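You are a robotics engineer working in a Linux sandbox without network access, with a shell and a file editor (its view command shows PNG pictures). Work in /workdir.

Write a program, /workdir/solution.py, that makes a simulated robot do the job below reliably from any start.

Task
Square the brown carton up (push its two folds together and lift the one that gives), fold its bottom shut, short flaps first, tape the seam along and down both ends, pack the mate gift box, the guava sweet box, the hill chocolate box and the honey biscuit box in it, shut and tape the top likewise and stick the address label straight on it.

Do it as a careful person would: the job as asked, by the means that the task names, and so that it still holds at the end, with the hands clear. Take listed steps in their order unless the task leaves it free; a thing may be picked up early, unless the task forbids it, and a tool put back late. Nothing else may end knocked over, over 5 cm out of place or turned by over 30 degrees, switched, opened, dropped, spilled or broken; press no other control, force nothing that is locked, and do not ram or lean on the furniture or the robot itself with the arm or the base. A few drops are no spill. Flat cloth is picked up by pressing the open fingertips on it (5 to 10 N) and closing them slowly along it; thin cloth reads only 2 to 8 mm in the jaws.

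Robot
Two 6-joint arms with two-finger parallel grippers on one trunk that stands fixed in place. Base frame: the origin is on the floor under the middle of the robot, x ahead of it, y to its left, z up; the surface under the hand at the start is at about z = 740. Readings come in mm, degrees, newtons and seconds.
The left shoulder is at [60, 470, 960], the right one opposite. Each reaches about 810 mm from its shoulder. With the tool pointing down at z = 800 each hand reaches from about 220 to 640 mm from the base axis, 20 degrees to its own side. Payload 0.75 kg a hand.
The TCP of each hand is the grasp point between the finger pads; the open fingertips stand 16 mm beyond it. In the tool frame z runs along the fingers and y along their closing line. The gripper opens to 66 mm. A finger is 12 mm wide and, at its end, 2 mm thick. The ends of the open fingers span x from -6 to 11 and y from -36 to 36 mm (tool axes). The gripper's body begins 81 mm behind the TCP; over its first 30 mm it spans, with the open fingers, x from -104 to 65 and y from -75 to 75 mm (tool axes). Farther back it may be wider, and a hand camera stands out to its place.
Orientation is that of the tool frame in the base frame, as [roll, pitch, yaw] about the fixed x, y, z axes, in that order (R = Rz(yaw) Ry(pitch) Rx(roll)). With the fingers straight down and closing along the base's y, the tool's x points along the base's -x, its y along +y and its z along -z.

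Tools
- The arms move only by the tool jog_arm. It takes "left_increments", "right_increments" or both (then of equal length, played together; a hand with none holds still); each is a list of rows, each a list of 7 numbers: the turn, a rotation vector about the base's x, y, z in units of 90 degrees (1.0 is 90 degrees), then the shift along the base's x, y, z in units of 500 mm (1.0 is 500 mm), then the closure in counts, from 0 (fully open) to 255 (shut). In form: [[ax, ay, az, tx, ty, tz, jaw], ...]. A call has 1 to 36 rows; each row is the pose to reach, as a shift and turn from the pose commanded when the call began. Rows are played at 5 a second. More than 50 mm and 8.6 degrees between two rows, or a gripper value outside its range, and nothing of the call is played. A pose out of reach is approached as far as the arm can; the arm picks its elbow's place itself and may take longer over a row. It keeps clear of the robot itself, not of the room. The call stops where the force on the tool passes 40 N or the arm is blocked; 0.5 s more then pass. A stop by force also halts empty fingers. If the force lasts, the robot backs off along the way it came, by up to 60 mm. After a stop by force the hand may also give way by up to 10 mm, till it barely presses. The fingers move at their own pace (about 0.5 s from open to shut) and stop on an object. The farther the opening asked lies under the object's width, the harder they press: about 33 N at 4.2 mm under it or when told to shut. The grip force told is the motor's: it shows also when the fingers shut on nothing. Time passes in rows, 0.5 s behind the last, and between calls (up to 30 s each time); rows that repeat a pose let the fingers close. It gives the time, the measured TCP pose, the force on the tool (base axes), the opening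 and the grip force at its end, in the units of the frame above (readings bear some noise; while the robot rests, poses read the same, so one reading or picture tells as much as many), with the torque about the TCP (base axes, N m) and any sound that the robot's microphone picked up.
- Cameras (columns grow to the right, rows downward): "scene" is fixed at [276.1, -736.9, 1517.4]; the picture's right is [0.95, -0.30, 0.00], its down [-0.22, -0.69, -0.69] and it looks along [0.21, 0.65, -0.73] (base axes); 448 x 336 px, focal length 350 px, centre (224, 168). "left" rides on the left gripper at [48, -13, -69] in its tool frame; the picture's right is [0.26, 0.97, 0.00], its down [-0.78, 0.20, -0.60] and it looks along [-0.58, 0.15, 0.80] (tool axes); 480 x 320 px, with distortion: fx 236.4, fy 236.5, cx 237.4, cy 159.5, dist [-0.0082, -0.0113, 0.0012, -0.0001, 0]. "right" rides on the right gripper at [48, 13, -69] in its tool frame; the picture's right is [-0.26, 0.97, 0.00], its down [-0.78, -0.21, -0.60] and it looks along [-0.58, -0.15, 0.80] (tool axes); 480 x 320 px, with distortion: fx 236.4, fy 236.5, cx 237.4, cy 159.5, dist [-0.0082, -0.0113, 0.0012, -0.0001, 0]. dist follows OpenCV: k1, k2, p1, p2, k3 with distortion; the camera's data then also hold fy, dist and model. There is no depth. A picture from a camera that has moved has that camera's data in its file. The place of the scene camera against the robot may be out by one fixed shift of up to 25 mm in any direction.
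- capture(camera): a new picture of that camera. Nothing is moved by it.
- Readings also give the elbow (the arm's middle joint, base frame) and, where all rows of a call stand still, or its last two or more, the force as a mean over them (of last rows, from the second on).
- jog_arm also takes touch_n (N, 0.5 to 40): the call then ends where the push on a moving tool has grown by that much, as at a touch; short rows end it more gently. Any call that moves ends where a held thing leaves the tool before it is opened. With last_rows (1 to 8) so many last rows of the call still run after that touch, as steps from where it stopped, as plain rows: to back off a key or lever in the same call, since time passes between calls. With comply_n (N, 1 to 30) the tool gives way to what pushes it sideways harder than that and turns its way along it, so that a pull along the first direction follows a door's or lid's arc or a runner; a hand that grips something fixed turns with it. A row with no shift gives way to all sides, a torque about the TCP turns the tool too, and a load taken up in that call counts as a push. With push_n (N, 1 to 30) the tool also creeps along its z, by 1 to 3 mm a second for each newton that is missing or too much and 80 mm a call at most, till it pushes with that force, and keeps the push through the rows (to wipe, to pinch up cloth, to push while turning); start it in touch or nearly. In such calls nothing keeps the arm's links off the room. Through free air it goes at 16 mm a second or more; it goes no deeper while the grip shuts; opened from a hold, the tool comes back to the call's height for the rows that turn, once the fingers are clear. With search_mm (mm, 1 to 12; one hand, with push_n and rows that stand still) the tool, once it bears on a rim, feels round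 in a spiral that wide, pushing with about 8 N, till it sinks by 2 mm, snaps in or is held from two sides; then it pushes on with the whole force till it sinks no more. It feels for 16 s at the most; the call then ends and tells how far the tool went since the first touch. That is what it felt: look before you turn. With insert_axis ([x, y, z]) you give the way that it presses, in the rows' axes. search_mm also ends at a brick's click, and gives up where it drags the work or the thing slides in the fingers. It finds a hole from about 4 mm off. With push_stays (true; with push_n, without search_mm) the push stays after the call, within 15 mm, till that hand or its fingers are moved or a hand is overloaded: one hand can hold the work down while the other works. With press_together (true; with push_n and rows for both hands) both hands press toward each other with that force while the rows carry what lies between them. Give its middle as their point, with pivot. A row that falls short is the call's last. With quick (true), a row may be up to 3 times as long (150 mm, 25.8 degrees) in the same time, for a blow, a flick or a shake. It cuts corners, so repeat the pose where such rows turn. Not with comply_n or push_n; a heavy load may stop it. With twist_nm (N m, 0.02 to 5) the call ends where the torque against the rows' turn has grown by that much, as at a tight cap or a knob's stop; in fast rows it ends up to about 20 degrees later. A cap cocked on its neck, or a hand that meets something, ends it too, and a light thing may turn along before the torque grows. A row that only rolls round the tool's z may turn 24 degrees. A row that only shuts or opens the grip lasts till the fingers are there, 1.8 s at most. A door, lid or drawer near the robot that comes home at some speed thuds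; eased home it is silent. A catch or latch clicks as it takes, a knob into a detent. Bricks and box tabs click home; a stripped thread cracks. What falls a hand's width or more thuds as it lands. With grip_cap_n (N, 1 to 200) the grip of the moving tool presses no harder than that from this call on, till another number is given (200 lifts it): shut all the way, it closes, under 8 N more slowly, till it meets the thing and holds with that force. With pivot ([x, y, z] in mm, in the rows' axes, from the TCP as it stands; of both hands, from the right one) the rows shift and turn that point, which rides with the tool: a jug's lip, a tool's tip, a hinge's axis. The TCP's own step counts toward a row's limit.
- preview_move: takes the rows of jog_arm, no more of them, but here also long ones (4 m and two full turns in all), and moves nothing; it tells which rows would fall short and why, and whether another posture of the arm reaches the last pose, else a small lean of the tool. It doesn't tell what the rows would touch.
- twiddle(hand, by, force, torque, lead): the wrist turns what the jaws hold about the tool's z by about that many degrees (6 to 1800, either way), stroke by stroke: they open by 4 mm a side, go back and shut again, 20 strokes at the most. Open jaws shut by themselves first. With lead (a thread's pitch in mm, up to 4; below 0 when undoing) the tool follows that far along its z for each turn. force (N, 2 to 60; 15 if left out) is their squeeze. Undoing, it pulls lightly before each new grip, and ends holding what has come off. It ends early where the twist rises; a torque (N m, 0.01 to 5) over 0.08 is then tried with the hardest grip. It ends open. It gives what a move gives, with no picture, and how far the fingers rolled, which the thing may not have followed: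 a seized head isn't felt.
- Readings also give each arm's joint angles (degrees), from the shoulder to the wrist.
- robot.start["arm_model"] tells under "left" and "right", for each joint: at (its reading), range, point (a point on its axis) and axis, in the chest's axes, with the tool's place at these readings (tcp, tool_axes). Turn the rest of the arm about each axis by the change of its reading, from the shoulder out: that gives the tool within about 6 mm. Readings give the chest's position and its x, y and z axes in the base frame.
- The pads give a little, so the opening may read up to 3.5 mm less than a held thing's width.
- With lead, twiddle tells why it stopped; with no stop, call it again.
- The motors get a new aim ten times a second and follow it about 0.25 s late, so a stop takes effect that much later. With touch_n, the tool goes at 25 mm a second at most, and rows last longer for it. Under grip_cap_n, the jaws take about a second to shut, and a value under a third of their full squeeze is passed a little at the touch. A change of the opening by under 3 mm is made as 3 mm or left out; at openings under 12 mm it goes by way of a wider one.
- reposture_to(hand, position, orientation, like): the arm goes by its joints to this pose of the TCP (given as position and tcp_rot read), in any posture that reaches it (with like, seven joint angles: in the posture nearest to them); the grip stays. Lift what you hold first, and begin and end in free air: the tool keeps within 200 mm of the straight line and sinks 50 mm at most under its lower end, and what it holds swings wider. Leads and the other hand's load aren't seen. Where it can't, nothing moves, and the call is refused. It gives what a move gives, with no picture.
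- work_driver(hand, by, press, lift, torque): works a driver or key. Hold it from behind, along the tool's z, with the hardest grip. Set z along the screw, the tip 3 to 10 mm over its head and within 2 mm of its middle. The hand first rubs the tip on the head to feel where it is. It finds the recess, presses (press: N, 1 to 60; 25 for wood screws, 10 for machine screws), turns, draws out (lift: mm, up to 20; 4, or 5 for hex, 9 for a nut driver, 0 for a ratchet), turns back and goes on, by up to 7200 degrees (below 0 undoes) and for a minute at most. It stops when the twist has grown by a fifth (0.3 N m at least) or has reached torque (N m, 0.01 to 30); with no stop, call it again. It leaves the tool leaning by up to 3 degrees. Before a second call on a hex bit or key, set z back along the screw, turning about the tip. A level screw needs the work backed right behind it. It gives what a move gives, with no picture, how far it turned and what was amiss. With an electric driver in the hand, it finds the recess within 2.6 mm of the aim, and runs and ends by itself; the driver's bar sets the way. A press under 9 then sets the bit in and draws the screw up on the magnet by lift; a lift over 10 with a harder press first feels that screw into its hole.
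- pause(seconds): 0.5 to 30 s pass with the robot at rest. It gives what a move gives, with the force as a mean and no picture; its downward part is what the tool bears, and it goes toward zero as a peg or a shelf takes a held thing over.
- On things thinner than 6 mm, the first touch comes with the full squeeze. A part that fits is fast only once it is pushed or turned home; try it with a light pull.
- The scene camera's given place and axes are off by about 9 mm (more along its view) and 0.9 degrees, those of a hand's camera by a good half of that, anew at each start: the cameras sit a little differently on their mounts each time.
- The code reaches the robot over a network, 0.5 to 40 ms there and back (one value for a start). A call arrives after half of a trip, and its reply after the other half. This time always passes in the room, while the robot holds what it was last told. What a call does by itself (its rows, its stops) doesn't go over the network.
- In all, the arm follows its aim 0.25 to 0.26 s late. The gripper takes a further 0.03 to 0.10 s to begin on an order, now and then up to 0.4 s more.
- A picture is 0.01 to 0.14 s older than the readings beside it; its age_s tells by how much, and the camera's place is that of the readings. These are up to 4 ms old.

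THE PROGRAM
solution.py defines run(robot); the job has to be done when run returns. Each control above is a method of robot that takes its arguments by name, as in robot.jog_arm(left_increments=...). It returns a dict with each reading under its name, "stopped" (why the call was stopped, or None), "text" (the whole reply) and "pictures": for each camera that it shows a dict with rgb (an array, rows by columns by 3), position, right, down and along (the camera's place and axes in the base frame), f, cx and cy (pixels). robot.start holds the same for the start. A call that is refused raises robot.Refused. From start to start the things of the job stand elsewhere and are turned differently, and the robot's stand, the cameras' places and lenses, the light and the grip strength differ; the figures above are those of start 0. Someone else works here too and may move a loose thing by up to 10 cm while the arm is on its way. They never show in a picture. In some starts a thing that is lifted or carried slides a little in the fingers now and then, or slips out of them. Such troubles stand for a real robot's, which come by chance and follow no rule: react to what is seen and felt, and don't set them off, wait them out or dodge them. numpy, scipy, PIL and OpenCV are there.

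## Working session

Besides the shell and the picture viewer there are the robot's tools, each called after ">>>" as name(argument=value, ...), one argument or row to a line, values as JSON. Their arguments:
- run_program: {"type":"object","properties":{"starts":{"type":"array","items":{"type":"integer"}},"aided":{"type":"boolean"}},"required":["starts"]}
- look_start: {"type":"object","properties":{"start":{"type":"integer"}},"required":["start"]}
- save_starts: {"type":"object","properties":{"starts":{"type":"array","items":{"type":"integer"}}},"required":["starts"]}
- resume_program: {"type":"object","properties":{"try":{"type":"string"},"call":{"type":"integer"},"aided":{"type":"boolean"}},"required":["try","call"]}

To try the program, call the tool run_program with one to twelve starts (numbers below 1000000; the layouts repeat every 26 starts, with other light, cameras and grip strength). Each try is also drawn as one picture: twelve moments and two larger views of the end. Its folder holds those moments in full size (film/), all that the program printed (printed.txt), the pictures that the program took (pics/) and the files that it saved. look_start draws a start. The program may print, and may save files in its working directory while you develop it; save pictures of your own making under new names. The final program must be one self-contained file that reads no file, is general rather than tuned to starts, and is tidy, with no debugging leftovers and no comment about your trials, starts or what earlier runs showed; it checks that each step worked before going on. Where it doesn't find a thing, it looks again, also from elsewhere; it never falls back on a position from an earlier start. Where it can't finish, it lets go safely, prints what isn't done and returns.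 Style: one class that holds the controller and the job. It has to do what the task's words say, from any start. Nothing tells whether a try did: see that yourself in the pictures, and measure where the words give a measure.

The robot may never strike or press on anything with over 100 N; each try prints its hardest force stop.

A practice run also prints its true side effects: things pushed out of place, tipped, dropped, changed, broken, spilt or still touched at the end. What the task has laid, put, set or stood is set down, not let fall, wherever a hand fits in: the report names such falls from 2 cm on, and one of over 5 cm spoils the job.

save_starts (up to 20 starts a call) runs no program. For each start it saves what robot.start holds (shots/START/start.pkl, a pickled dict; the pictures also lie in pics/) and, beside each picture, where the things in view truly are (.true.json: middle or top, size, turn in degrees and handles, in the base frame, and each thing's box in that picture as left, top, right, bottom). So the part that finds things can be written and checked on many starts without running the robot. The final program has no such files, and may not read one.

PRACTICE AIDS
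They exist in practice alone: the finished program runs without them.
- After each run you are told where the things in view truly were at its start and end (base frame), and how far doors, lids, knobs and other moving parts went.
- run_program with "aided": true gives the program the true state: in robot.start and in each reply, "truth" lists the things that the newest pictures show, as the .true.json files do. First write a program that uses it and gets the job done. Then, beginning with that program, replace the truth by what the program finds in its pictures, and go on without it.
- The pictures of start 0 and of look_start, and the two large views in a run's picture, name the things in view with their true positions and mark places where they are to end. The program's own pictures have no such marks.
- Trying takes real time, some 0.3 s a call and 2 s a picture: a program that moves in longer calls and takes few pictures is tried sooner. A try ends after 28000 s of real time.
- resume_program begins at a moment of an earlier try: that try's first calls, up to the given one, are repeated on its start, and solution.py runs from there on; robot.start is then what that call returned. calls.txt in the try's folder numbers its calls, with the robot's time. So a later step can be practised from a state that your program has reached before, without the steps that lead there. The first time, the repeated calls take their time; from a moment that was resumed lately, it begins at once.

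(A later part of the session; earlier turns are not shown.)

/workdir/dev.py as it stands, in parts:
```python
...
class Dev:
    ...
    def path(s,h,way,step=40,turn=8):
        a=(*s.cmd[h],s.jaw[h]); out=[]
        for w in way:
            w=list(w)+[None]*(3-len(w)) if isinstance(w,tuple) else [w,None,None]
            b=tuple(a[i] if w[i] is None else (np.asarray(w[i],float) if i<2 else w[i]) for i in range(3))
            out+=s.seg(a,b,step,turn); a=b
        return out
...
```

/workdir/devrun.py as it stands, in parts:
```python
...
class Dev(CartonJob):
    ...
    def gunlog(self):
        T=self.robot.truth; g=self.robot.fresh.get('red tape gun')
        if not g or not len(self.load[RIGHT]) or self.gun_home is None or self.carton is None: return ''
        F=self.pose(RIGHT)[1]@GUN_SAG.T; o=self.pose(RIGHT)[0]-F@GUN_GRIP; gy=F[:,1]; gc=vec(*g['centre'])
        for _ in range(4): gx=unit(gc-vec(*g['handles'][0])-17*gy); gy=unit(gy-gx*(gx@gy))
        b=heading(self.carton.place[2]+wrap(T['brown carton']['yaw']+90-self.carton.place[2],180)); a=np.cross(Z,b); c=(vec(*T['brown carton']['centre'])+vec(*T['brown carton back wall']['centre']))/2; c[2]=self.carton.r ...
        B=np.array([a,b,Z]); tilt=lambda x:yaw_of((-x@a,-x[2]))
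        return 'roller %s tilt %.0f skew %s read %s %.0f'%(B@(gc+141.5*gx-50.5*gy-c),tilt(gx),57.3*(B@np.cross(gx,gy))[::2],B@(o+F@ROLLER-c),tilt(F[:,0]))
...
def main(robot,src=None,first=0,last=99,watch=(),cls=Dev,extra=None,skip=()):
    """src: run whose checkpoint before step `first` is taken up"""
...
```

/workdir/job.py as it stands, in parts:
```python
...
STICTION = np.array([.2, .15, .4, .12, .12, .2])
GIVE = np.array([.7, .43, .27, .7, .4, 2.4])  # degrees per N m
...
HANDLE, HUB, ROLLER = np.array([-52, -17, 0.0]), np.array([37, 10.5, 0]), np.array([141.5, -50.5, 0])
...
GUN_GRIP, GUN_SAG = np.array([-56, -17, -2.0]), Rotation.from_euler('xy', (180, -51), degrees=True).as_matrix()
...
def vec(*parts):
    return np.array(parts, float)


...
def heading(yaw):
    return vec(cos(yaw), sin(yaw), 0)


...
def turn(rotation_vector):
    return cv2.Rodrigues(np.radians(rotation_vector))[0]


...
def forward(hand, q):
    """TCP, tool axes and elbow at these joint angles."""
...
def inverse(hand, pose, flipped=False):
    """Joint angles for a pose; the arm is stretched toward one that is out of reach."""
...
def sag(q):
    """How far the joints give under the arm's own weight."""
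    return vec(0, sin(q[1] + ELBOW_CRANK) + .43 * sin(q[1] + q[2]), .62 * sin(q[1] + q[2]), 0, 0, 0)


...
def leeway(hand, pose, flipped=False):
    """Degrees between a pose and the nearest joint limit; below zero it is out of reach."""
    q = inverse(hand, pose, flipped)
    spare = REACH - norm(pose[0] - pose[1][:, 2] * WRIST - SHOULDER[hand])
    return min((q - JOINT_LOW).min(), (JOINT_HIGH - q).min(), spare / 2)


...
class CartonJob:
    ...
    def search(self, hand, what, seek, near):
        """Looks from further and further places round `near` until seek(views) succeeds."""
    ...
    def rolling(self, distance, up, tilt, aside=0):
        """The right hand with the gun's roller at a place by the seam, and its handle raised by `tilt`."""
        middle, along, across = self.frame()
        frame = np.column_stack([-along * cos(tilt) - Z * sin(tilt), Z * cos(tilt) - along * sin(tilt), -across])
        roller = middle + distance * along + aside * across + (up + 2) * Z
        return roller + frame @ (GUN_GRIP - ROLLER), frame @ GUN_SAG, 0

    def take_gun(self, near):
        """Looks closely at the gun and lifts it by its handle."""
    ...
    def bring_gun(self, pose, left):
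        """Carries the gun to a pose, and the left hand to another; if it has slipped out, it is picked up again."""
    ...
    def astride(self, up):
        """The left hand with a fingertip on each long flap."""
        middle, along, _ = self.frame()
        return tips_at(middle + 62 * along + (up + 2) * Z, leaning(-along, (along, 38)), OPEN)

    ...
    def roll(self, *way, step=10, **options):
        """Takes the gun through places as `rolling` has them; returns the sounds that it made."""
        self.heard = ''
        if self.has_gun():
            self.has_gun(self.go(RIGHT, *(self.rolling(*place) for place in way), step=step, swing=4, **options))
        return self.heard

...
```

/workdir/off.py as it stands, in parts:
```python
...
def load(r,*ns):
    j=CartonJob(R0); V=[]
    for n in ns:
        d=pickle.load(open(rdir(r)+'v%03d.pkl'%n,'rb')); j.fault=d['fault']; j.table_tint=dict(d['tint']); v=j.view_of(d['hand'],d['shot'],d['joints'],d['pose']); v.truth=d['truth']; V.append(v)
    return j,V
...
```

View /workdir/view/a.png

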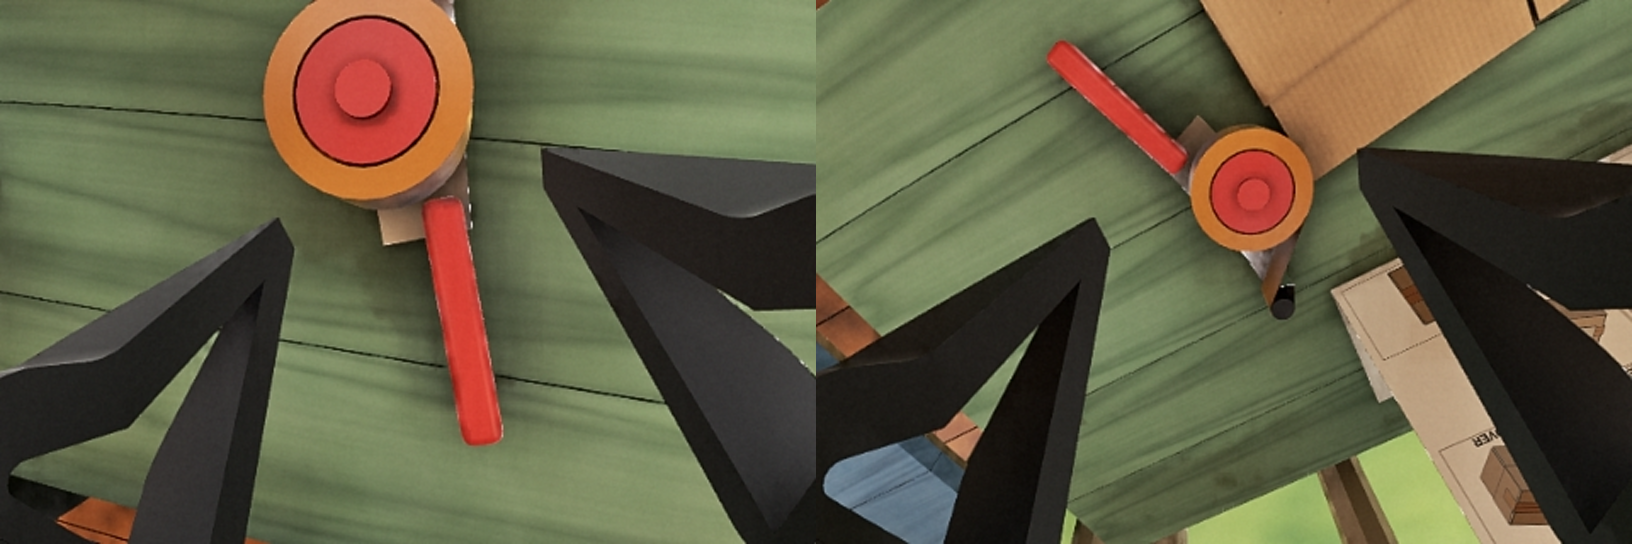

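```bash
cd /workdir; python3 - <<'E'
import pickle,cv2,numpy as np,glob
ims=[]
import job
for s in (22,17,6,4,2,7,11,19):
  for f in sorted(glob.glob('runs/090_start%d/v01[0-5].pkl'%s)):
    w=pickle.load(open(f,'rb'))
    if w['hand']!='right': continue
    g=None
    for ff in glob.glob('runs/090_start%d/v0[01]?.pkl'%s):
        g=g or pickle.load(open(ff,'rb'))['truth'].get('red tape gun')
    if not g: continue
    p=np.array(g['centre'])+job.turn(job.Z*g['yaw'])@np.array([120,-40,0])
    sh=w['shot']; d=p-np.array(sh['position']); z=d@sh['along']; x=sh['cx']+sh['f']*(d@sh['right'])/z; y=sh['cy']+sh['f']*(d@sh['down'])/z
    if 45<x<435 and 45<y<275 and z<420:
        c=sh['rgb'][int(y)-45:int(y)+45,int(x)-45:int(x)+45,::-1]; ims.append(cv2.resize(c,None,fx=4,fy=4,interpolation=cv2.INTER_CUBIC))
print(len(ims)); ims=ims[:8]
cv2.imwrite('view/a.png',np.vstack([np.hstack(ims[:4]),np.hstack(ims[4:8])]) if len(ims)==8 else np.hstack(ims[:4]))
E
```

```text
12
```

View /workdir/view/a.png

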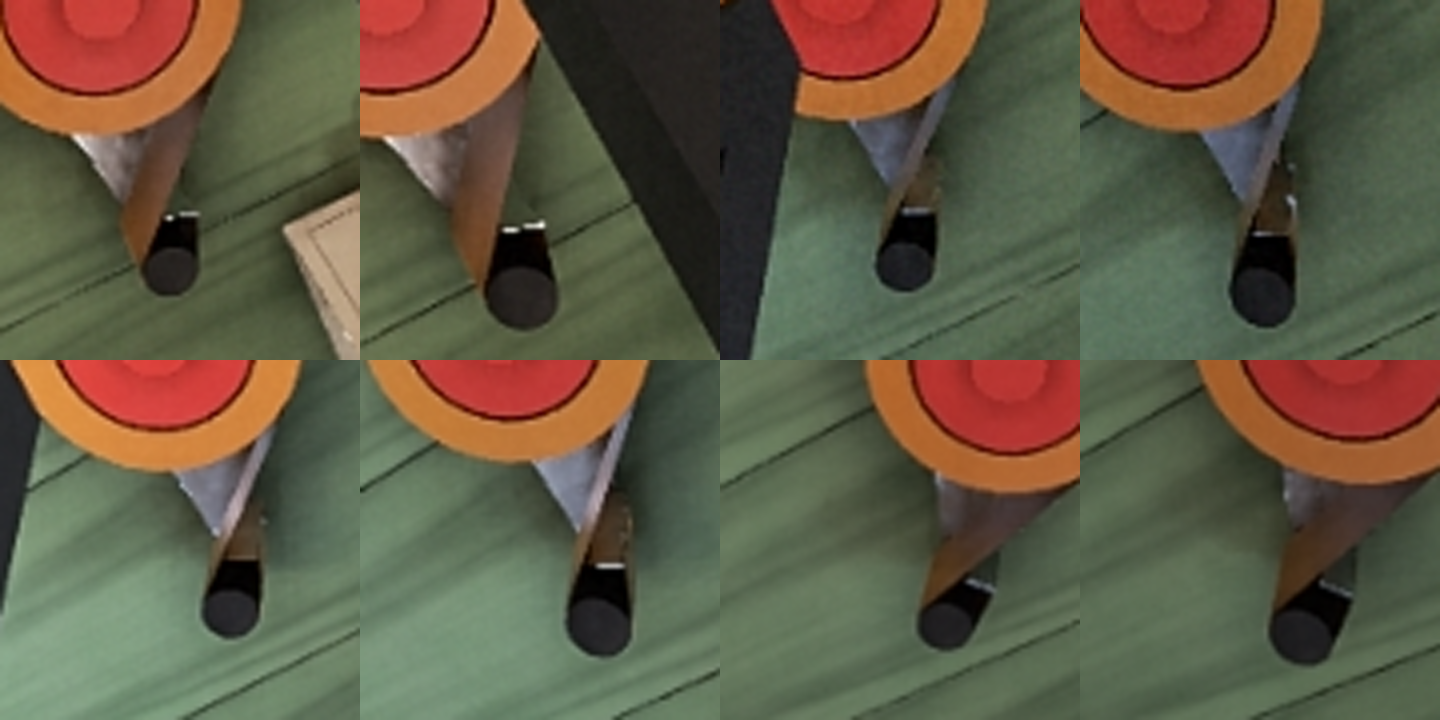

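```bash
cd /workdir; grep "== step" runs/090_start22/log.txt runs/090_start4/log.txt runs/090_start6/log.txt | grep "step [67]"; cat > solution.py <<'E'
import sys; sys.path.insert(0,'/workdir'); from devrun import *
VAR=[(74,26,-25),(98,20,-47),(98,28,-47),(98,36,-47),(74,38,-25),(90,52,-47)]
class T(Dev):
    def tape(s,tab):
        s.take_gun(vec(450,-520,TABLE)); s.gun_home=s.gun
        s.bring_gun(s.rolling(-175,30,86,-60),s.astride(75)); s.go(LEFT,s.astride(40),s.astride(-14),step=15)
        s.roll((-160,-10,86),step=30)
        for tilt,press,low in VAR:
            s.roll((-156,low,tilt),step=25); a=s.gunlog()
            h=s.roll((press-136,low,tilt,6),hold=2); b=s.gunlog()
            h+='|'+s.roll((press-136,low+30,tilt,6),step=6); c=s.gunlog()
            say(tilt,press,h,'lw %.0f'%leeway(RIGHT,s.goal[RIGHT]),'\n ',b,'\n ',c)
            if 'rip' in h: return
            s.roll((-156,low+30,tilt),step=25)
def run(robot): main(robot,src=90,first=6,last=6,cls=T)
E
```

```text
runs/090_start22/log.txt:== step 6 tape the bottom: call 116, sim 166, wall 763
runs/090_start4/log.txt:== step 6 tape the bottom: call 453, sim 563, wall 1899
runs/090_start6/log.txt:== step 6 tape the bottom: call 243, sim 320, wall 1188
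runs/090_start6/log.txt:== step 7 turn it over: call 273, sim 384, wall 1371
```

>>> resume_program(
  try="090_start22",
  call=116,
  aided=true,
)

```text
start 22: the program ran to its end; ended at 209 s after 25 calls; force stops 3, the hardest at 58 N; side effects: parcel back bottom is still touched; parcel front bottom is still touched; parcel gun is still touched; picture: runs/092_start22/film.png
truly, at the start (base frame, mm): brown carton middle [324.0, -202.0, 742.0], turned -82.0 degrees; mate gift box middle [280.0, 26.0, 760.0], turned -13.0 degrees; brown carton inside top [280.0, -209.0, 828.0], turned -82.0 degrees; guava sweet box middle [253.0, 120.0, 757.0], turned -9.0 degrees; hill chocolate box middle [419.0, 56.0, 753.0], turned -17.0 degrees; honey biscuit box middle [412.0, 209.0, 760.0], turned -40.0 degrees; address label middle [551.0, 63.0, 815.0], turned -118.0 degrees; brown carton back top flap middle [441.0, -357.0, 752.0], turned to 0.0 degrees (shut 90.0, open 0.0); brown carton back wall middle [348.0, -371.0, 752.0], turned to 178.0 degrees (shut 90.0, open 0.0); brown carton front top flap middle [417.0, -189.0, 742.0], turned to 0.0 degrees (shut 90.0, open 0.0); brown carton left top flap middle [408.0, -155.0, 749.0], turned to 0.0 degrees (shut 90.0, open 0.0); leaflet middle [724.0, -285.0, 873.0], turned -90.0 degrees; red tape gun middle [439.0, -550.0, 769.0], turned 19.0 degrees; brown carton left wall middle [319.0, -168.0, 749.0], turned to 2.0 degrees (shut 90.0, open 0.0); brown carton back bottom flap middle [255.0, -384.0, 752.0], turned to 0.0 degrees (shut 90.0, open 0.0); brown carton right bottom flap middle [264.0, -418.0, 745.0], turned to -0.0 degrees (shut 90.0, open 0.0)
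truly, at the end (base frame, mm): brown carton middle [405.0, -13.0, 876.0], turned 156.0 degrees; mate gift box middle [555.0, 227.0, 760.0], turned -90.0 degrees; brown carton inside top [370.0, -93.0, 921.0], turned 156.0 degrees; guava sweet box middle [285.0, 171.0, 757.0], turned 89.0 degrees; hill chocolate box middle [331.0, 303.0, 753.0], turned -105.0 degrees; honey biscuit box middle [412.0, 209.0, 760.0], turned -40.0 degrees; address label middle [551.0, 63.0, 815.0], turned -118.0 degrees; brown carton right bottom flap middle [294.0, -60.0, 923.0], turned to 89.7 degrees (shut 90.0, open 0.0); brown carton back bottom flap middle [346.0, -130.0, 928.0], turned to 89.2 degrees (shut 90.0, open 0.0); red tape gun middle [539.0, -182.0, 1030.0], turned 179.0 degrees; brown carton front bottom flap middle [388.0, -53.0, 927.0], turned to 89.9 degrees (shut 90.0, open 0.0); brown carton back wall middle [328.0, -169.0, 876.0], turned to 92.3 degrees (shut 90.0, open 0.0); brown carton left bottom flap middle [439.0, -122.0, 923.0], turned to 89.7 degrees (shut 90.0, open 0.0); brown carton back top flap middle [328.0, -169.0, 783.0], turned to 0.1 degrees (shut 90.0, open 0.0); brown carton front top flap middle [405.0, -13.0, 783.0], turned to -0.1 degrees (shut 90.0, open 0.0); brown carton left wall middle [478.0, -142.0, 876.0], turned to 87.7 degrees (shut 90.0, open 0.0)
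truly, parts that move: brown carton back top flap turns from 90 (shut) to 0 (open) degrees: 0 at the start, -12.6 to 2.3 on the way, 0.1 at the end; brown carton back wall turns from 90 (shut) to 0 (open) degrees: 178 at the start, 45 to 178 on the way, 92.3 at the end; brown carton front top flap turns from 90 (shut) to 0 (open) degrees: 0 at the start, -1.1 to 2.1 on the way, -0.1 at the end; brown carton left top flap turns from 90 (shut) to 0 (open) degrees: 0 at the start, 0 to 18.7 on the way, 5.6 at the end; brown carton left wall turns from 90 (shut) to 0 (open) degrees: 2 at the start, 2 to 135 on the way, 87.7 at the end; brown carton back bottom flap turns from 90 (shut) to 0 (open) degrees: 0 at the start, -2.1 to 89.2 on the way, 89.2 at the end; brown carton right bottom flap turns from 90 (shut) to 0 (open) degrees: -0 at the start, -0.4 to 104.8 on the way, 89.7 at the end; brown carton front bottom flap turns from 90 (shut) to 0 (open) degrees: 0 at the start, -2.2 to 89.9 on the way, 89.9 at the end
== step 6 tape the bottom: call 116, sim 166, wall 0
74 26 | lw 41 
  roller [-134.8  -21.6  -34.8] tilt 72 skew [3.  4.1] read [-130.4  -10.   -36.2] 73 
  roller [-135.7  -17.9   -5. ] tilt 71 skew [2.3 3.2] read [-128.7   -9.9   -5.9] 73
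98 20 | lw 14 
  roller [-137.3   -9.7  -66.7] tilt 96 skew [2.  1.1] read [-132.1   -6.5  -58.6] 97 
  roller [-136.9   -9.   -35.7] tilt 96 skew [1.8 1.1] read [-130.8   -6.5  -27.7] 97
98 28 | lw 17 
  roller [-136.4  -11.5  -65.6] tilt 95 skew [2.1 1.4] read [-129.7   -6.9  -57.8] 97 
  roller [-135.   -11.5  -35.6] tilt 95 skew [1.8 1.4] read [-127.7   -8.   -27.5] 97
98 36 |heard: rip lw 19 
  roller [-136.1  -13.2  -68.1] tilt 94 skew [2.2 1.4] read [-126.    -9.   -58.5] 96 
  roller [-137.3  -14.6  -37.9] tilt 93 skew [2.4 1.7] read [-124.1  -10.2  -28. ] 96
== end: call 141, sim 209, wall 185 {'jog_arm': 182, 'capture': 2}
```

```bash
cd /workdir; ls runs/090_start17/*.p?? | tail -5; ls runs/090_start6/v2[6-9]* runs/090_start6/p*; python3 - <<'E'
import pickle,cv2,numpy as np,glob
def im(f): return cv2.resize(pickle.load(open(f,'rb'))['shot']['rgb'][...,::-1],None,fx=1.5,fy=1.5,interpolation=cv2.INTER_CUBIC)
a=sorted(glob.glob('runs/090_start17/v*.pkl'))[-2:]; b=sorted(glob.glob('runs/090_start6/v27*.pkl'))[:2]
cv2.imwrite('view/a.png',np.vstack([np.hstack([im(f) for f in x]) for x in (a,b)]))
E
```

```text
runs/090_start17/v158.pkl
runs/090_start17/v200.pkl
runs/090_start17/v202.pkl
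runs/090_start17/v213.pkl
runs/090_start17/v214.pkl
runs/090_start6/p291.png
runs/090_start6/printed.txt
runs/090_start6/v272.pkl
runs/090_start6/v273.pkl

runs/090_start6/pics:
000_left.json
000_left.png
000_right.json
000_right.png
000_scene.json
000_scene.png
002_left.json
002_left.png
003_right.json
003_right.png
005_left.json
005_left.png
006_right.json
006_right.png
009_left.json
009_left.png
010_right.json
010_right.png
012_left.json
012_left.png
013_right.json
013_right.png
015_left.json
015_left.png
016_right.json
016_right.png
019_left.json
019_left.png
031_left.json
031_left.png
042_left.json
042_left.png
050_left.json
050_left.png
053_left.json
053_left.png
055_left.json
055_left.png
067_left.json
067_left.png
068_right.json
068_right.png
071_left.json
071_left.png
072_right.json
072_right.png
090_left.json
090_left.png
091_right.json
091_right.png
099_left.json
099_left.png
100_right.json
100_right.png
102_left.json
102_left.png
103_right.json
103_right.png
119_left.json
119_left.png
120_right.json
120_right.png
127_left.json
127_left.png
128_right.json
128_right.png
131_left.json
131_left.png
132_right.json
132_right.png
148_left.json
148_left.png
149_right.json
149_right.png
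156_left.json
156_left.png
157_right.json
157_right.png
159_left.json
159_left.png
160_right.json
160_right.png
176_left.json
176_left.png
177_right.json
177_right.png
184_left.json
184_left.png
185_right.json
185_right.png
188_left.json
188_left.png
189_right.json
189_right.png
204_left.json
204_left.png
205_right.json
205_right.png
212_left.json
212_left.png
213_right.json
213_right.png
215_left.json
215_left.png
216_right.json
216_right.png
240_left.json
240_left.png
241_right.json
241_right.png
253_left.json
253_left.png
254_right.json
254_right.png
278_left.json
278_left.png
279_right.json
279_right.png
282_right.json
282_right.png
312_left.json
312_left.png
313_right.json
313_right.png
332_scene.json
332_scene.png
```

View /workdir/view/a.png

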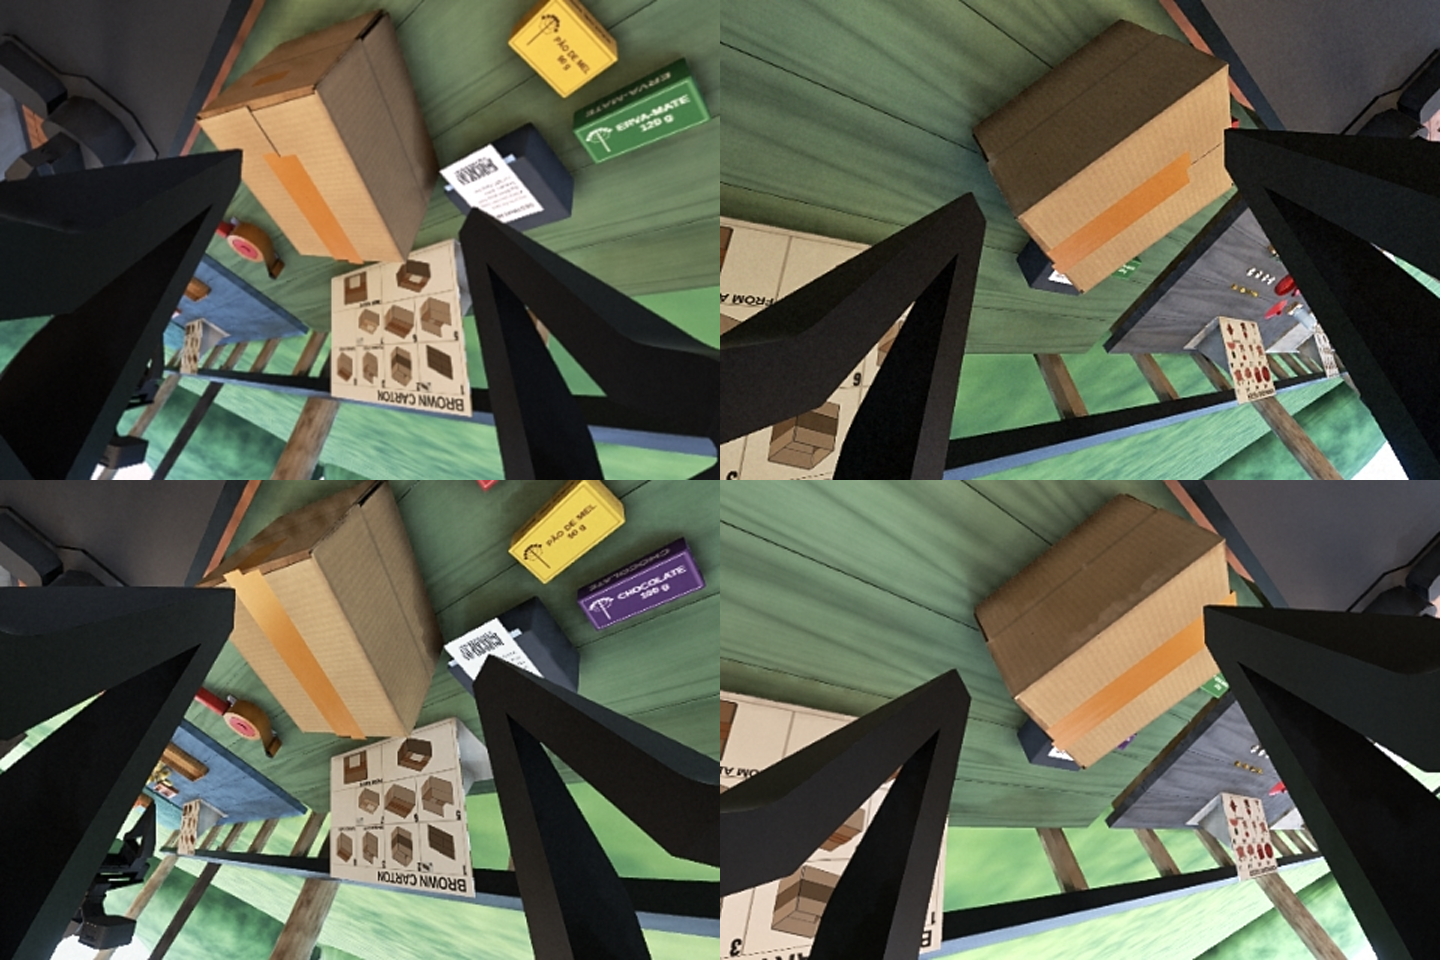

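```bash
cd /workdir; cat > gf.py <<'E'
# gf.py RUN_START first last : roller force from motor torques (command - reading), friction removed by direction of motion
import sys,pickle,glob,numpy as np,re
from job import *
np.set_printoptions(precision=1,suppress=True,linewidth=200)
a=sys.argv[1].split('_'); d='runs/%03d_start%s/'%(int(a[0]),a[1]); f=open(d+'rec.pkl','rb'); R=[]
while True:
    try: R.append(pickle.load(f))
    except EOFError: break
L={int(m.group(1)):l for l in open(d+'log.txt') if (m:=re.match(r'#(\d+) t',l))}
along=heading(157); across=heading(67); last=None
for h,n,cmd,q,F,M,r in R:
    if h!='right': continue
    if int(sys.argv[2])<=n<=int(sys.argv[3]) and 'roll' in L[n]:
        qc=inverse(h,cmd); e=qc+sag(q)-q
        def pt(q,p):
            P,T,_=forward(h,q); return P+T@((p-GUN_GRIP)@GUN_SAG)
        J=lambda p:np.degrees(np.array([pt(q+dd*.01,p)-pt(q,p) for dd in np.eye(6)])*100)/1000
        fr=(STICTION+vec(0,sag(q)[1]/2,0,0,0,0))*np.clip((q-last)/.3,-1,1)
        w=GIVE*(J(vec(25,0,0))@(3.2*Z))
        res=e-fr-w
        A=GIVE[:,None]*J(ROLLER); W=1/(STICTION+.1)
        x=np.linalg.lstsq(A*W[:,None],res*W,rcond=None)[0]
        print(n,'err',res,'F along/across/z',vec(x@along,x@across,x[2]),re.findall('heard[^\']*',L[n]))
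    last=q
E
python3 gf.py 090_22 126 143; python3 gf.py 092_22 127 141;  echo 6; python3 gf.py 090_6 243 275; echo 17; python3 gf.py 090_17 156 214; python3 gf.py 090_4 453 480
```

```text
126 err [ 0.1 -1.2  0.   0.7 -0.4 -0.4] F along/across/z [-1.3  2.7  4.6] []
127 err [ 1.9  0.3 -0.5  1.4  0.7  1.3] F along/across/z [ 5.4  0.6 -0.4] []
128 err [ 1.4  1.4 -0.6  1.3  0.4  0.8] F along/across/z [ 3.4  2.9 -5.6] []
129 err [ 0.1 -1.1  0.3  0.2  0.4  0.3] F along/across/z [ 2.1 -3.1  5.1] []
133 err [-0.1 -1.2  0.1  0.6 -0.6 -0.7] F along/across/z [-2.5  3.5  4.3] []
134 err [2.1 0.1 0.2 1.3 0.4 1.4] F along/across/z [ 5.1  1.7 -0.4] []
135 err [ 1.6  1.2 -0.3  1.3  0.1  1.1] F along/across/z [ 3.2  4.1 -5.3] []
136 err [ 0.2 -1.6  1.4  0.3 -0.6  0.2] F along/across/z [-0.5  0.7  6.5] []
140 err [ 0.2 -1.3 -0.1  0.5 -0.4 -0.1] F along/across/z [-0.9  2.   5.1] []
141 err [2.1 0.2 0.1 1.4 0.5 1.4] F along/across/z [ 5.3  1.6 -0.6] []
142 err [ 1.9  1.1 -0.4  1.3  0.1  0.9] F along/across/z [ 3.2  4.4 -5. ] []
143 err [-0.  -1.6  1.3  0.4 -0.2 -0.2] F along/across/z [-0.1 -0.6  6.6] []
127 err [ 0.1 -0.1 -0.2 -0.2 -0.4  0.5] F along/across/z [-0.7  1.8  0. ] []
128 err [ 1.9  0.  -0.4  1.2  0.4  0.9] F along/across/z [4.6 0.8 0.3] []
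129 err [ 1.8  1.1 -0.8  1.1  0.5  1.3] F along/across/z [ 3.9  1.6 -4.3] []
130 err [-0.   0.6 -0.7  0.4 -0.1 -0. ] F along/across/z [-0.8  2.4 -2.3] []
131 err [-0.1  1.2 -1.8  0.5  0.6  0.8] F along/across/z [ 2.7 -1.1 -2.3] []
132 err [ 1.2  0.5 -0.8  1.   1.   0.8] F along/across/z [ 4.8 -0.8 -0.6] []
133 err [ 1.4  0.7 -1.   1.   0.8  1. ] F along/across/z [ 4.9 -0.1 -1.9] []
134 err [ 0.   0.6 -0.7  0.4 -0.   0.1] F along/across/z [ 0.2  1.7 -1.7] []
135 err [-0.2 -0.3  0.1  0.4 -0.3 -0. ] F along/across/z [-1.   1.6  1.2] []
136 err [ 1.7  0.4 -0.4  1.   1.   1.2] F along/across/z [ 5.8 -0.9 -0.4] []
137 err [ 1.6  0.2 -0.   1.1  0.1  1.2] F along/across/z [ 3.6  2.6 -0.5] []
138 err [ 0.2  0.6 -1.   0.3  0.2  0.4] F along/across/z [ 1.2  0.6 -1.5] []
139 err [ 0.2  0.1 -0.6  0.3  0.   0.2] F along/across/z [ 0.3  0.8 -0.1] []
140 err [ 2.1  0.4 -0.3  1.2  1.   1.5] F along/across/z [ 6.6 -0.6 -0.4] []
141 err [ 1.7  0.6 -0.5  1.7  0.7  1.1] F along/across/z [ 5.3  2.  -1.6] ['heard: rip']
6
254 err [-0.4 -0.5 -1.6  0.5  0.2 -0.3] F along/across/z [-0.4 -0.   2.9] []
255 err [ 1.9  0.8 -0.9  1.3  0.7  1.1] F along/across/z [ 4.9  1.8 -2.6] []
256 err [ 1.6  2.1 -1.2  1.   0.5  1.1] F along/across/z [ 3.7  3.1 -8.1] ['heard: rip']
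257 err [-0.1  1.   0.5  0.2 -0.2  0.9] F along/across/z [-1.   3.5 -5.3] ['heard: rip']
260 err [-0.5  0.7  0.3  0.7 -0.6  1. ] F along/across/z [-1.2  3.1 -5.8] ['heard: rip, rip, rip']
261 err [-0.8  0.1  0.8 -0.5 -0.6  0.3] F along/across/z [-2.4  5.1 -2.3] []
262 err [-2.7  0.3  0.6 -1.5  0.4 -0.4] F along/across/z [-8.3  6.6 -2.8] ['heard: rip']
263 err [-0.8 -0.4  0.3 -0.2 -0.7 -0.4] F along/across/z [-1.2  3.  -0.1] ['heard: snap']
264 err [-0.7 -0.3  1.4 -0.6 -0.8  0.4] F along/across/z [-0.5  5.6 -0.6] []
17
165 err [ 0.1 -1.9  0.7  0.7 -0.7 -0.7] F along/across/z [-2.1  3.1  6.5] []
166 err [ 1.5 -0.3  0.4  1.   0.2  0.8] F along/across/z [3.5 1.2 1.2] []
167 err [1.1 1.  0.  1.  0.1 0.4] F along/across/z [ 1.9  3.3 -4.1] []
168 err [ 0.2 -1.7  1.1  0.1 -0.   0. ] F along/across/z [ 0.7 -1.9  6.6] []
172 err [ 0.1 -1.7  0.2  0.2 -0.3 -0.1] F along/across/z [-0.4 -0.2  6.4] []
173 err [ 1.6 -0.4  0.6  1.   0.   0.9] F along/across/z [3.2 2.1 1.2] []
174 err [ 1.4  1.  -0.1  0.6  0.1  0.7] F along/across/z [ 2.2  2.7 -4.2] []
175 err [ 0.2 -1.5  1.   0.3 -0.1  0. ] F along/across/z [ 0.4 -0.7  5.9] []
179 err [ 0.  -1.7  0.2  0.3 -0.4 -0.4] F along/across/z [-1.2  0.8  6.3] []
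180 err [ 1.5 -0.4  0.6  1.3  0.1  0.9] F along/across/z [3.4 2.  1.5] []
181 err [1.3 1.1 0.1 0.9 0.1 0.8] F along/across/z [ 2.4  3.4 -4.8] ['heard: rip']
182 err [0.4 0.5 0.9 0.  0.2 1.4] F along/across/z [ 1.4 -0.5 -2.5] ['heard: rip']
185 err [ 0.   0.5  0.  -0.1  0.3  0.7] F along/across/z [-0.4  1.  -2. ] ['heard: rip, rip, rip']
186 err [ 0.3  0.3  0.2 -0.1  0.1  0.8] F along/across/z [ 0.5  1.4 -1.3] []
187 err [ 0.2  0.3  0.1 -0.  -0.   0.8] F along/across/z [ 0.4  1.7 -1.7] []
188 err [ 0.2  0.3  0.1  0.2 -0.1  0.6] F along/across/z [ 0.4  0.7 -1.7] []
189 err [0.3 0.3 0.1 0.2 0.1 0.5] F along/across/z [ 0.6 -0.2 -1.4] []
190 err [ 0.2  0.3 -0.2 -0.5  0.3  0.2] F along/across/z [-0.2  1.1  0.5] []
191 err [ 0.1  0.2 -0.2 -0.5  0.4  0.1] F along/across/z [-0.2  0.4  0.6] []
192 err [-1.2  1.5  0.5 -1.4  0.8 -0.1] F along/across/z [-5.8  4.3 -2.8] ['heard: snap, rip']
193 err [ 0.6  1.1 -0.4 -0.5  0.5 -0. ] F along/across/z [-0.9  0.5 -2.1] ['heard: snap']
194 err [ 0.2 -0.3  1.2 -0.9  0.2  0.7] F along/across/z [0.2 2.1 1.9] []
463 err [-0.7 -2.1  1.2  1.  -0.6 -1.4] F along/across/z [-3.5  2.7  7.3] []
464 err [ 1.5 -0.1  0.3  1.3  0.8  1.6] F along/across/z [ 5.8 -1.3  1.3] []
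465 err [ 1.1  0.9 -0.2  1.2  0.7  1. ] F along/across/z [ 4.2  0.6 -3.2] []
466 err [-0.3 -1.1  0.6  0.5  0.1 -0.5] F along/across/z [-0.6 -0.7  4.7] []
470 err [-0.5 -2.   1.4  0.9 -0.9 -1.4] F along/across/z [-4.1  4.3  6.4] []
471 err [ 1.5 -0.3  0.5  1.7  0.8  1.1] F along/across/z [ 5.5 -0.8  1.9] []
472 err [1.3 1.1 0.4 1.2 0.1 1. ] F along/across/z [ 3.1  3.5 -4.5] []
473 err [-0.4 -1.1  0.7  0.3  0.2 -0.5] F along/across/z [-0.4 -1.8  4.6] []
477 err [-0.3 -2.   0.7  0.7 -0.4 -0.8] F along/across/z [-2.   1.2  7.2] []
478 err [ 1.8 -0.5  0.9  1.6  0.4  1.2] F along/across/z [4.9 1.  2.2] []
479 err [1.3 0.8 0.3 1.4 0.4 0.9] F along/across/z [ 3.8  2.2 -3.2] []
480 err [-0.5 -1.2  0.7  0.6  0.3 -0.8] F along/across/z [-0.6 -1.4  5.2] []
```

```bash
cd /workdir; cat > gm.py <<'E'
import sys,pickle,numpy as np,re
from job import *
np.set_printoptions(precision=2,suppress=True,linewidth=200)
a=sys.argv[1].split('_'); d='runs/%03d_start%s/'%(int(a[0]),a[1]); f=open(d+'rec.pkl','rb'); R=[]
while True:
    try: R.append(pickle.load(f))
    except EOFError: break
L={int(m.group(1)):l for l in open(d+'log.txt') if (m:=re.match(r'#(\d+) t',l))}
B=np.array([heading(157),heading(67),Z])
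for h,n,cmd,q,F,M,r in R:
    if h=='right' and int(sys.argv[2])<=n<=int(sys.argv[3]) and 'roll' in L[n]:
        print(n,re.search(r'(\d+)>roll',L[n]).group(1),'M',B@M,'F',(B@F).round(),re.search(r' w (\S+)',L[n]).group(1),*re.findall('heard[^\']*',L[n]))
E
python3 gm.py 090_22 126 136; python3 gm.py 092_22 131 141;  echo 6; python3 gm.py 090_6 243 275; echo 17; python3 gm.py 090_17 156 214; python3 - <<'E'
import pickle,sys
sys.path.insert(0,'/workdir')
for s in (4,6,17,22):
    import glob
    for k in ('ck05','ck04'):
        n,st=pickle.load(open('runs/090_start%d/%s.pkl'%(s,k),'rb')); print(s,st['now']['right_finger_force'],st['now']['right_grip_width'],st['now']['left_finger_force'],st['now']['left_grip_width'],end=' | ')
    print()
E
```

```text
126 1329 M [0.04 0.18 0.01] F [-7.  8. -2.] 21.8
127 1330 M [-0.19 -0.94 -0.01] F [-7.  3. -5.] 22.0
128 1331 M [-0.11 -0.57  0.  ] F [ 0. -7. -9.] 22.0
129 1347 M [-0.03  0.05 -0.1 ] F [-10.   8.   1.] 21.9
133 1329 M [0.14 0.22 0.  ] F [-9.  9. -1.] 21.9
134 1330 M [ 0.04 -0.75  0.04] F [-12.   7.  -2.] 21.9
135 1331 M [-0.11 -0.66  0.03] F [ 0. -8. -9.] 22.0
136 1347 M [-0.06  0.03 -0.13] F [-9.  8.  1.] 21.7
131 1552 M [-0.01 -0.06 -0.01] F [ 10.  -9. -10.] 21.8
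132 1552 M [-0.07 -0.53  0.11] F [-14.   9.  -2.] 21.7
133 1552 M [-0.12 -0.62  0.02] F [  5.  -9. -10.] 21.7
134 1552 M [-0.01 -0.07  0.01] F [ 10. -10.  -9.] 21.7
135 1552 M [ 0.08  0.09 -0.01] F [-13.  12.  -1.] 21.7
136 1552 M [-0.24 -0.81 -0.06] F [-9.  5. -4.] 21.8
137 1552 M [-0.17 -0.66  0.04] F [  4. -10. -10.] 21.8
138 1552 M [-0.03 -0.04 -0.07] F [ 10. -10. -10.] 21.8
139 1552 M [ 0.09  0.09 -0.01] F [-13.  11.  -0.] 21.8
140 1552 M [-0.01 -0.77  0.11] F [-13.   8.  -2.] 21.9
141 1552 M [-0.18 -0.93  0.05] F [  2.  -9. -10.] 22.0 heard: rip
6
254 1329 M [ 0.08  0.16 -0.01] F [-8. 11. -1.] 21.8
255 1330 M [ 0.05 -0.76  0.08] F [-12.   7.  -2.] 22.1
256 1331 M [-0.1  -0.69  0.02] F [-0. -7. -9.] 22.1 heard: rip
257 1332 M [ 0.18 -0.26  0.06] F [-2.  7.  4.] 21.8 heard: rip
260 1335 M [ 0.12 -0.56  0.12] F [-4. -6. -0.] 21.8 heard: rip, rip, rip
261 1338 M [-0.03  0.16  0.  ] F [-2. -4. -3.] 21.8
262 1342 M [ 0.2   1.   -0.18] F [ 6. -1.  0.] 22.4 heard: rip
263 1344 M [-0.15  0.25 -0.03] F [ 0.  2. -9.] 22.1 heard: snap
264 1345 M [0.04 0.36 0.12] F [ 3.  6. -0.] 22.1
17
165 1329 M [ 0.07  0.12 -0.01] F [-10.  10.  -1.] 21.8
166 1330 M [ 0.07 -0.5   0.1 ] F [-11.   9.  -1.] 22.4
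167 1331 M [-0.07 -0.37  0.  ] F [ 2. -7. -9.] 22.7
168 1347 M [-0.01  0.05 -0.11] F [-10.   8.   2.] 21.8
172 1329 M [ 0.1   0.13 -0.06] F [-9. 10. -1.] 21.8
173 1330 M [ 0.09 -0.48  0.13] F [-11.   8.  -1.] 22.7
174 1331 M [-0.13 -0.47  0.07] F [ 1. -6. -8.] 23.0
175 1347 M [-0.01  0.   -0.13] F [-9.  8.  1.] 21.8
179 1329 M [ 0.12  0.15 -0.01] F [-9. 10. -1.] 21.8
180 1330 M [ 0.01 -0.71  0.05] F [-12.   8.  -2.] 23.0
181 1331 M [-0.08 -0.5   0.08] F [ 1. -8. -8.] 23.0 heard: rip
182 1332 M [ 0.2  -0.27  0.05] F [-2.  7.  4.] 22.4 heard: rip
185 1335 M [ 0.1  -0.1   0.05] F [-5. -6. -3.] 22.4 heard: rip, rip, rip
186 1338 M [ 0.08 -0.1   0.11] F [-6. -5. -2.] 22.4
187 1338 M [ 0.03 -0.1   0.06] F [-6. -6. -3.] 22.4
188 1338 M [ 0.03 -0.12  0.15] F [-5. -5. -2.] 22.4
189 1338 M [-0.03 -0.06  0.05] F [-6. -6. -3.] 22.4
190 1338 M [-0.03  0.26  0.12] F [-6. -7. -5.] 22.1
191 1338 M [-0.05  0.28  0.17] F [-7. -7. -5.] 22.1
192 1342 M [ 0.15  0.91 -0.19] F [ 5.  1. -0.] 23.0 heard: snap, rip
193 1344 M [-0.02  0.2  -0.09] F [-4. -6. -7.] 23.0 heard: snap
194 1345 M [0.06 0.31 0.18] F [ 3.  7. -0.] 22.7
4 0.1 20.0 0.0 19.7 | 4 0.1 66.1 0.0 65.8 | 
6 0.1 19.8 0.0 19.8 | 6 0.1 65.9 0.0 65.9 | 
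17 0.0 19.6 0.1 19.0 | 17 0.1 65.8 0.0 66.1 | 
22 0.1 20.0 0.1 19.9 | 22 0.0 66.0 0.1 66.0 | 
```

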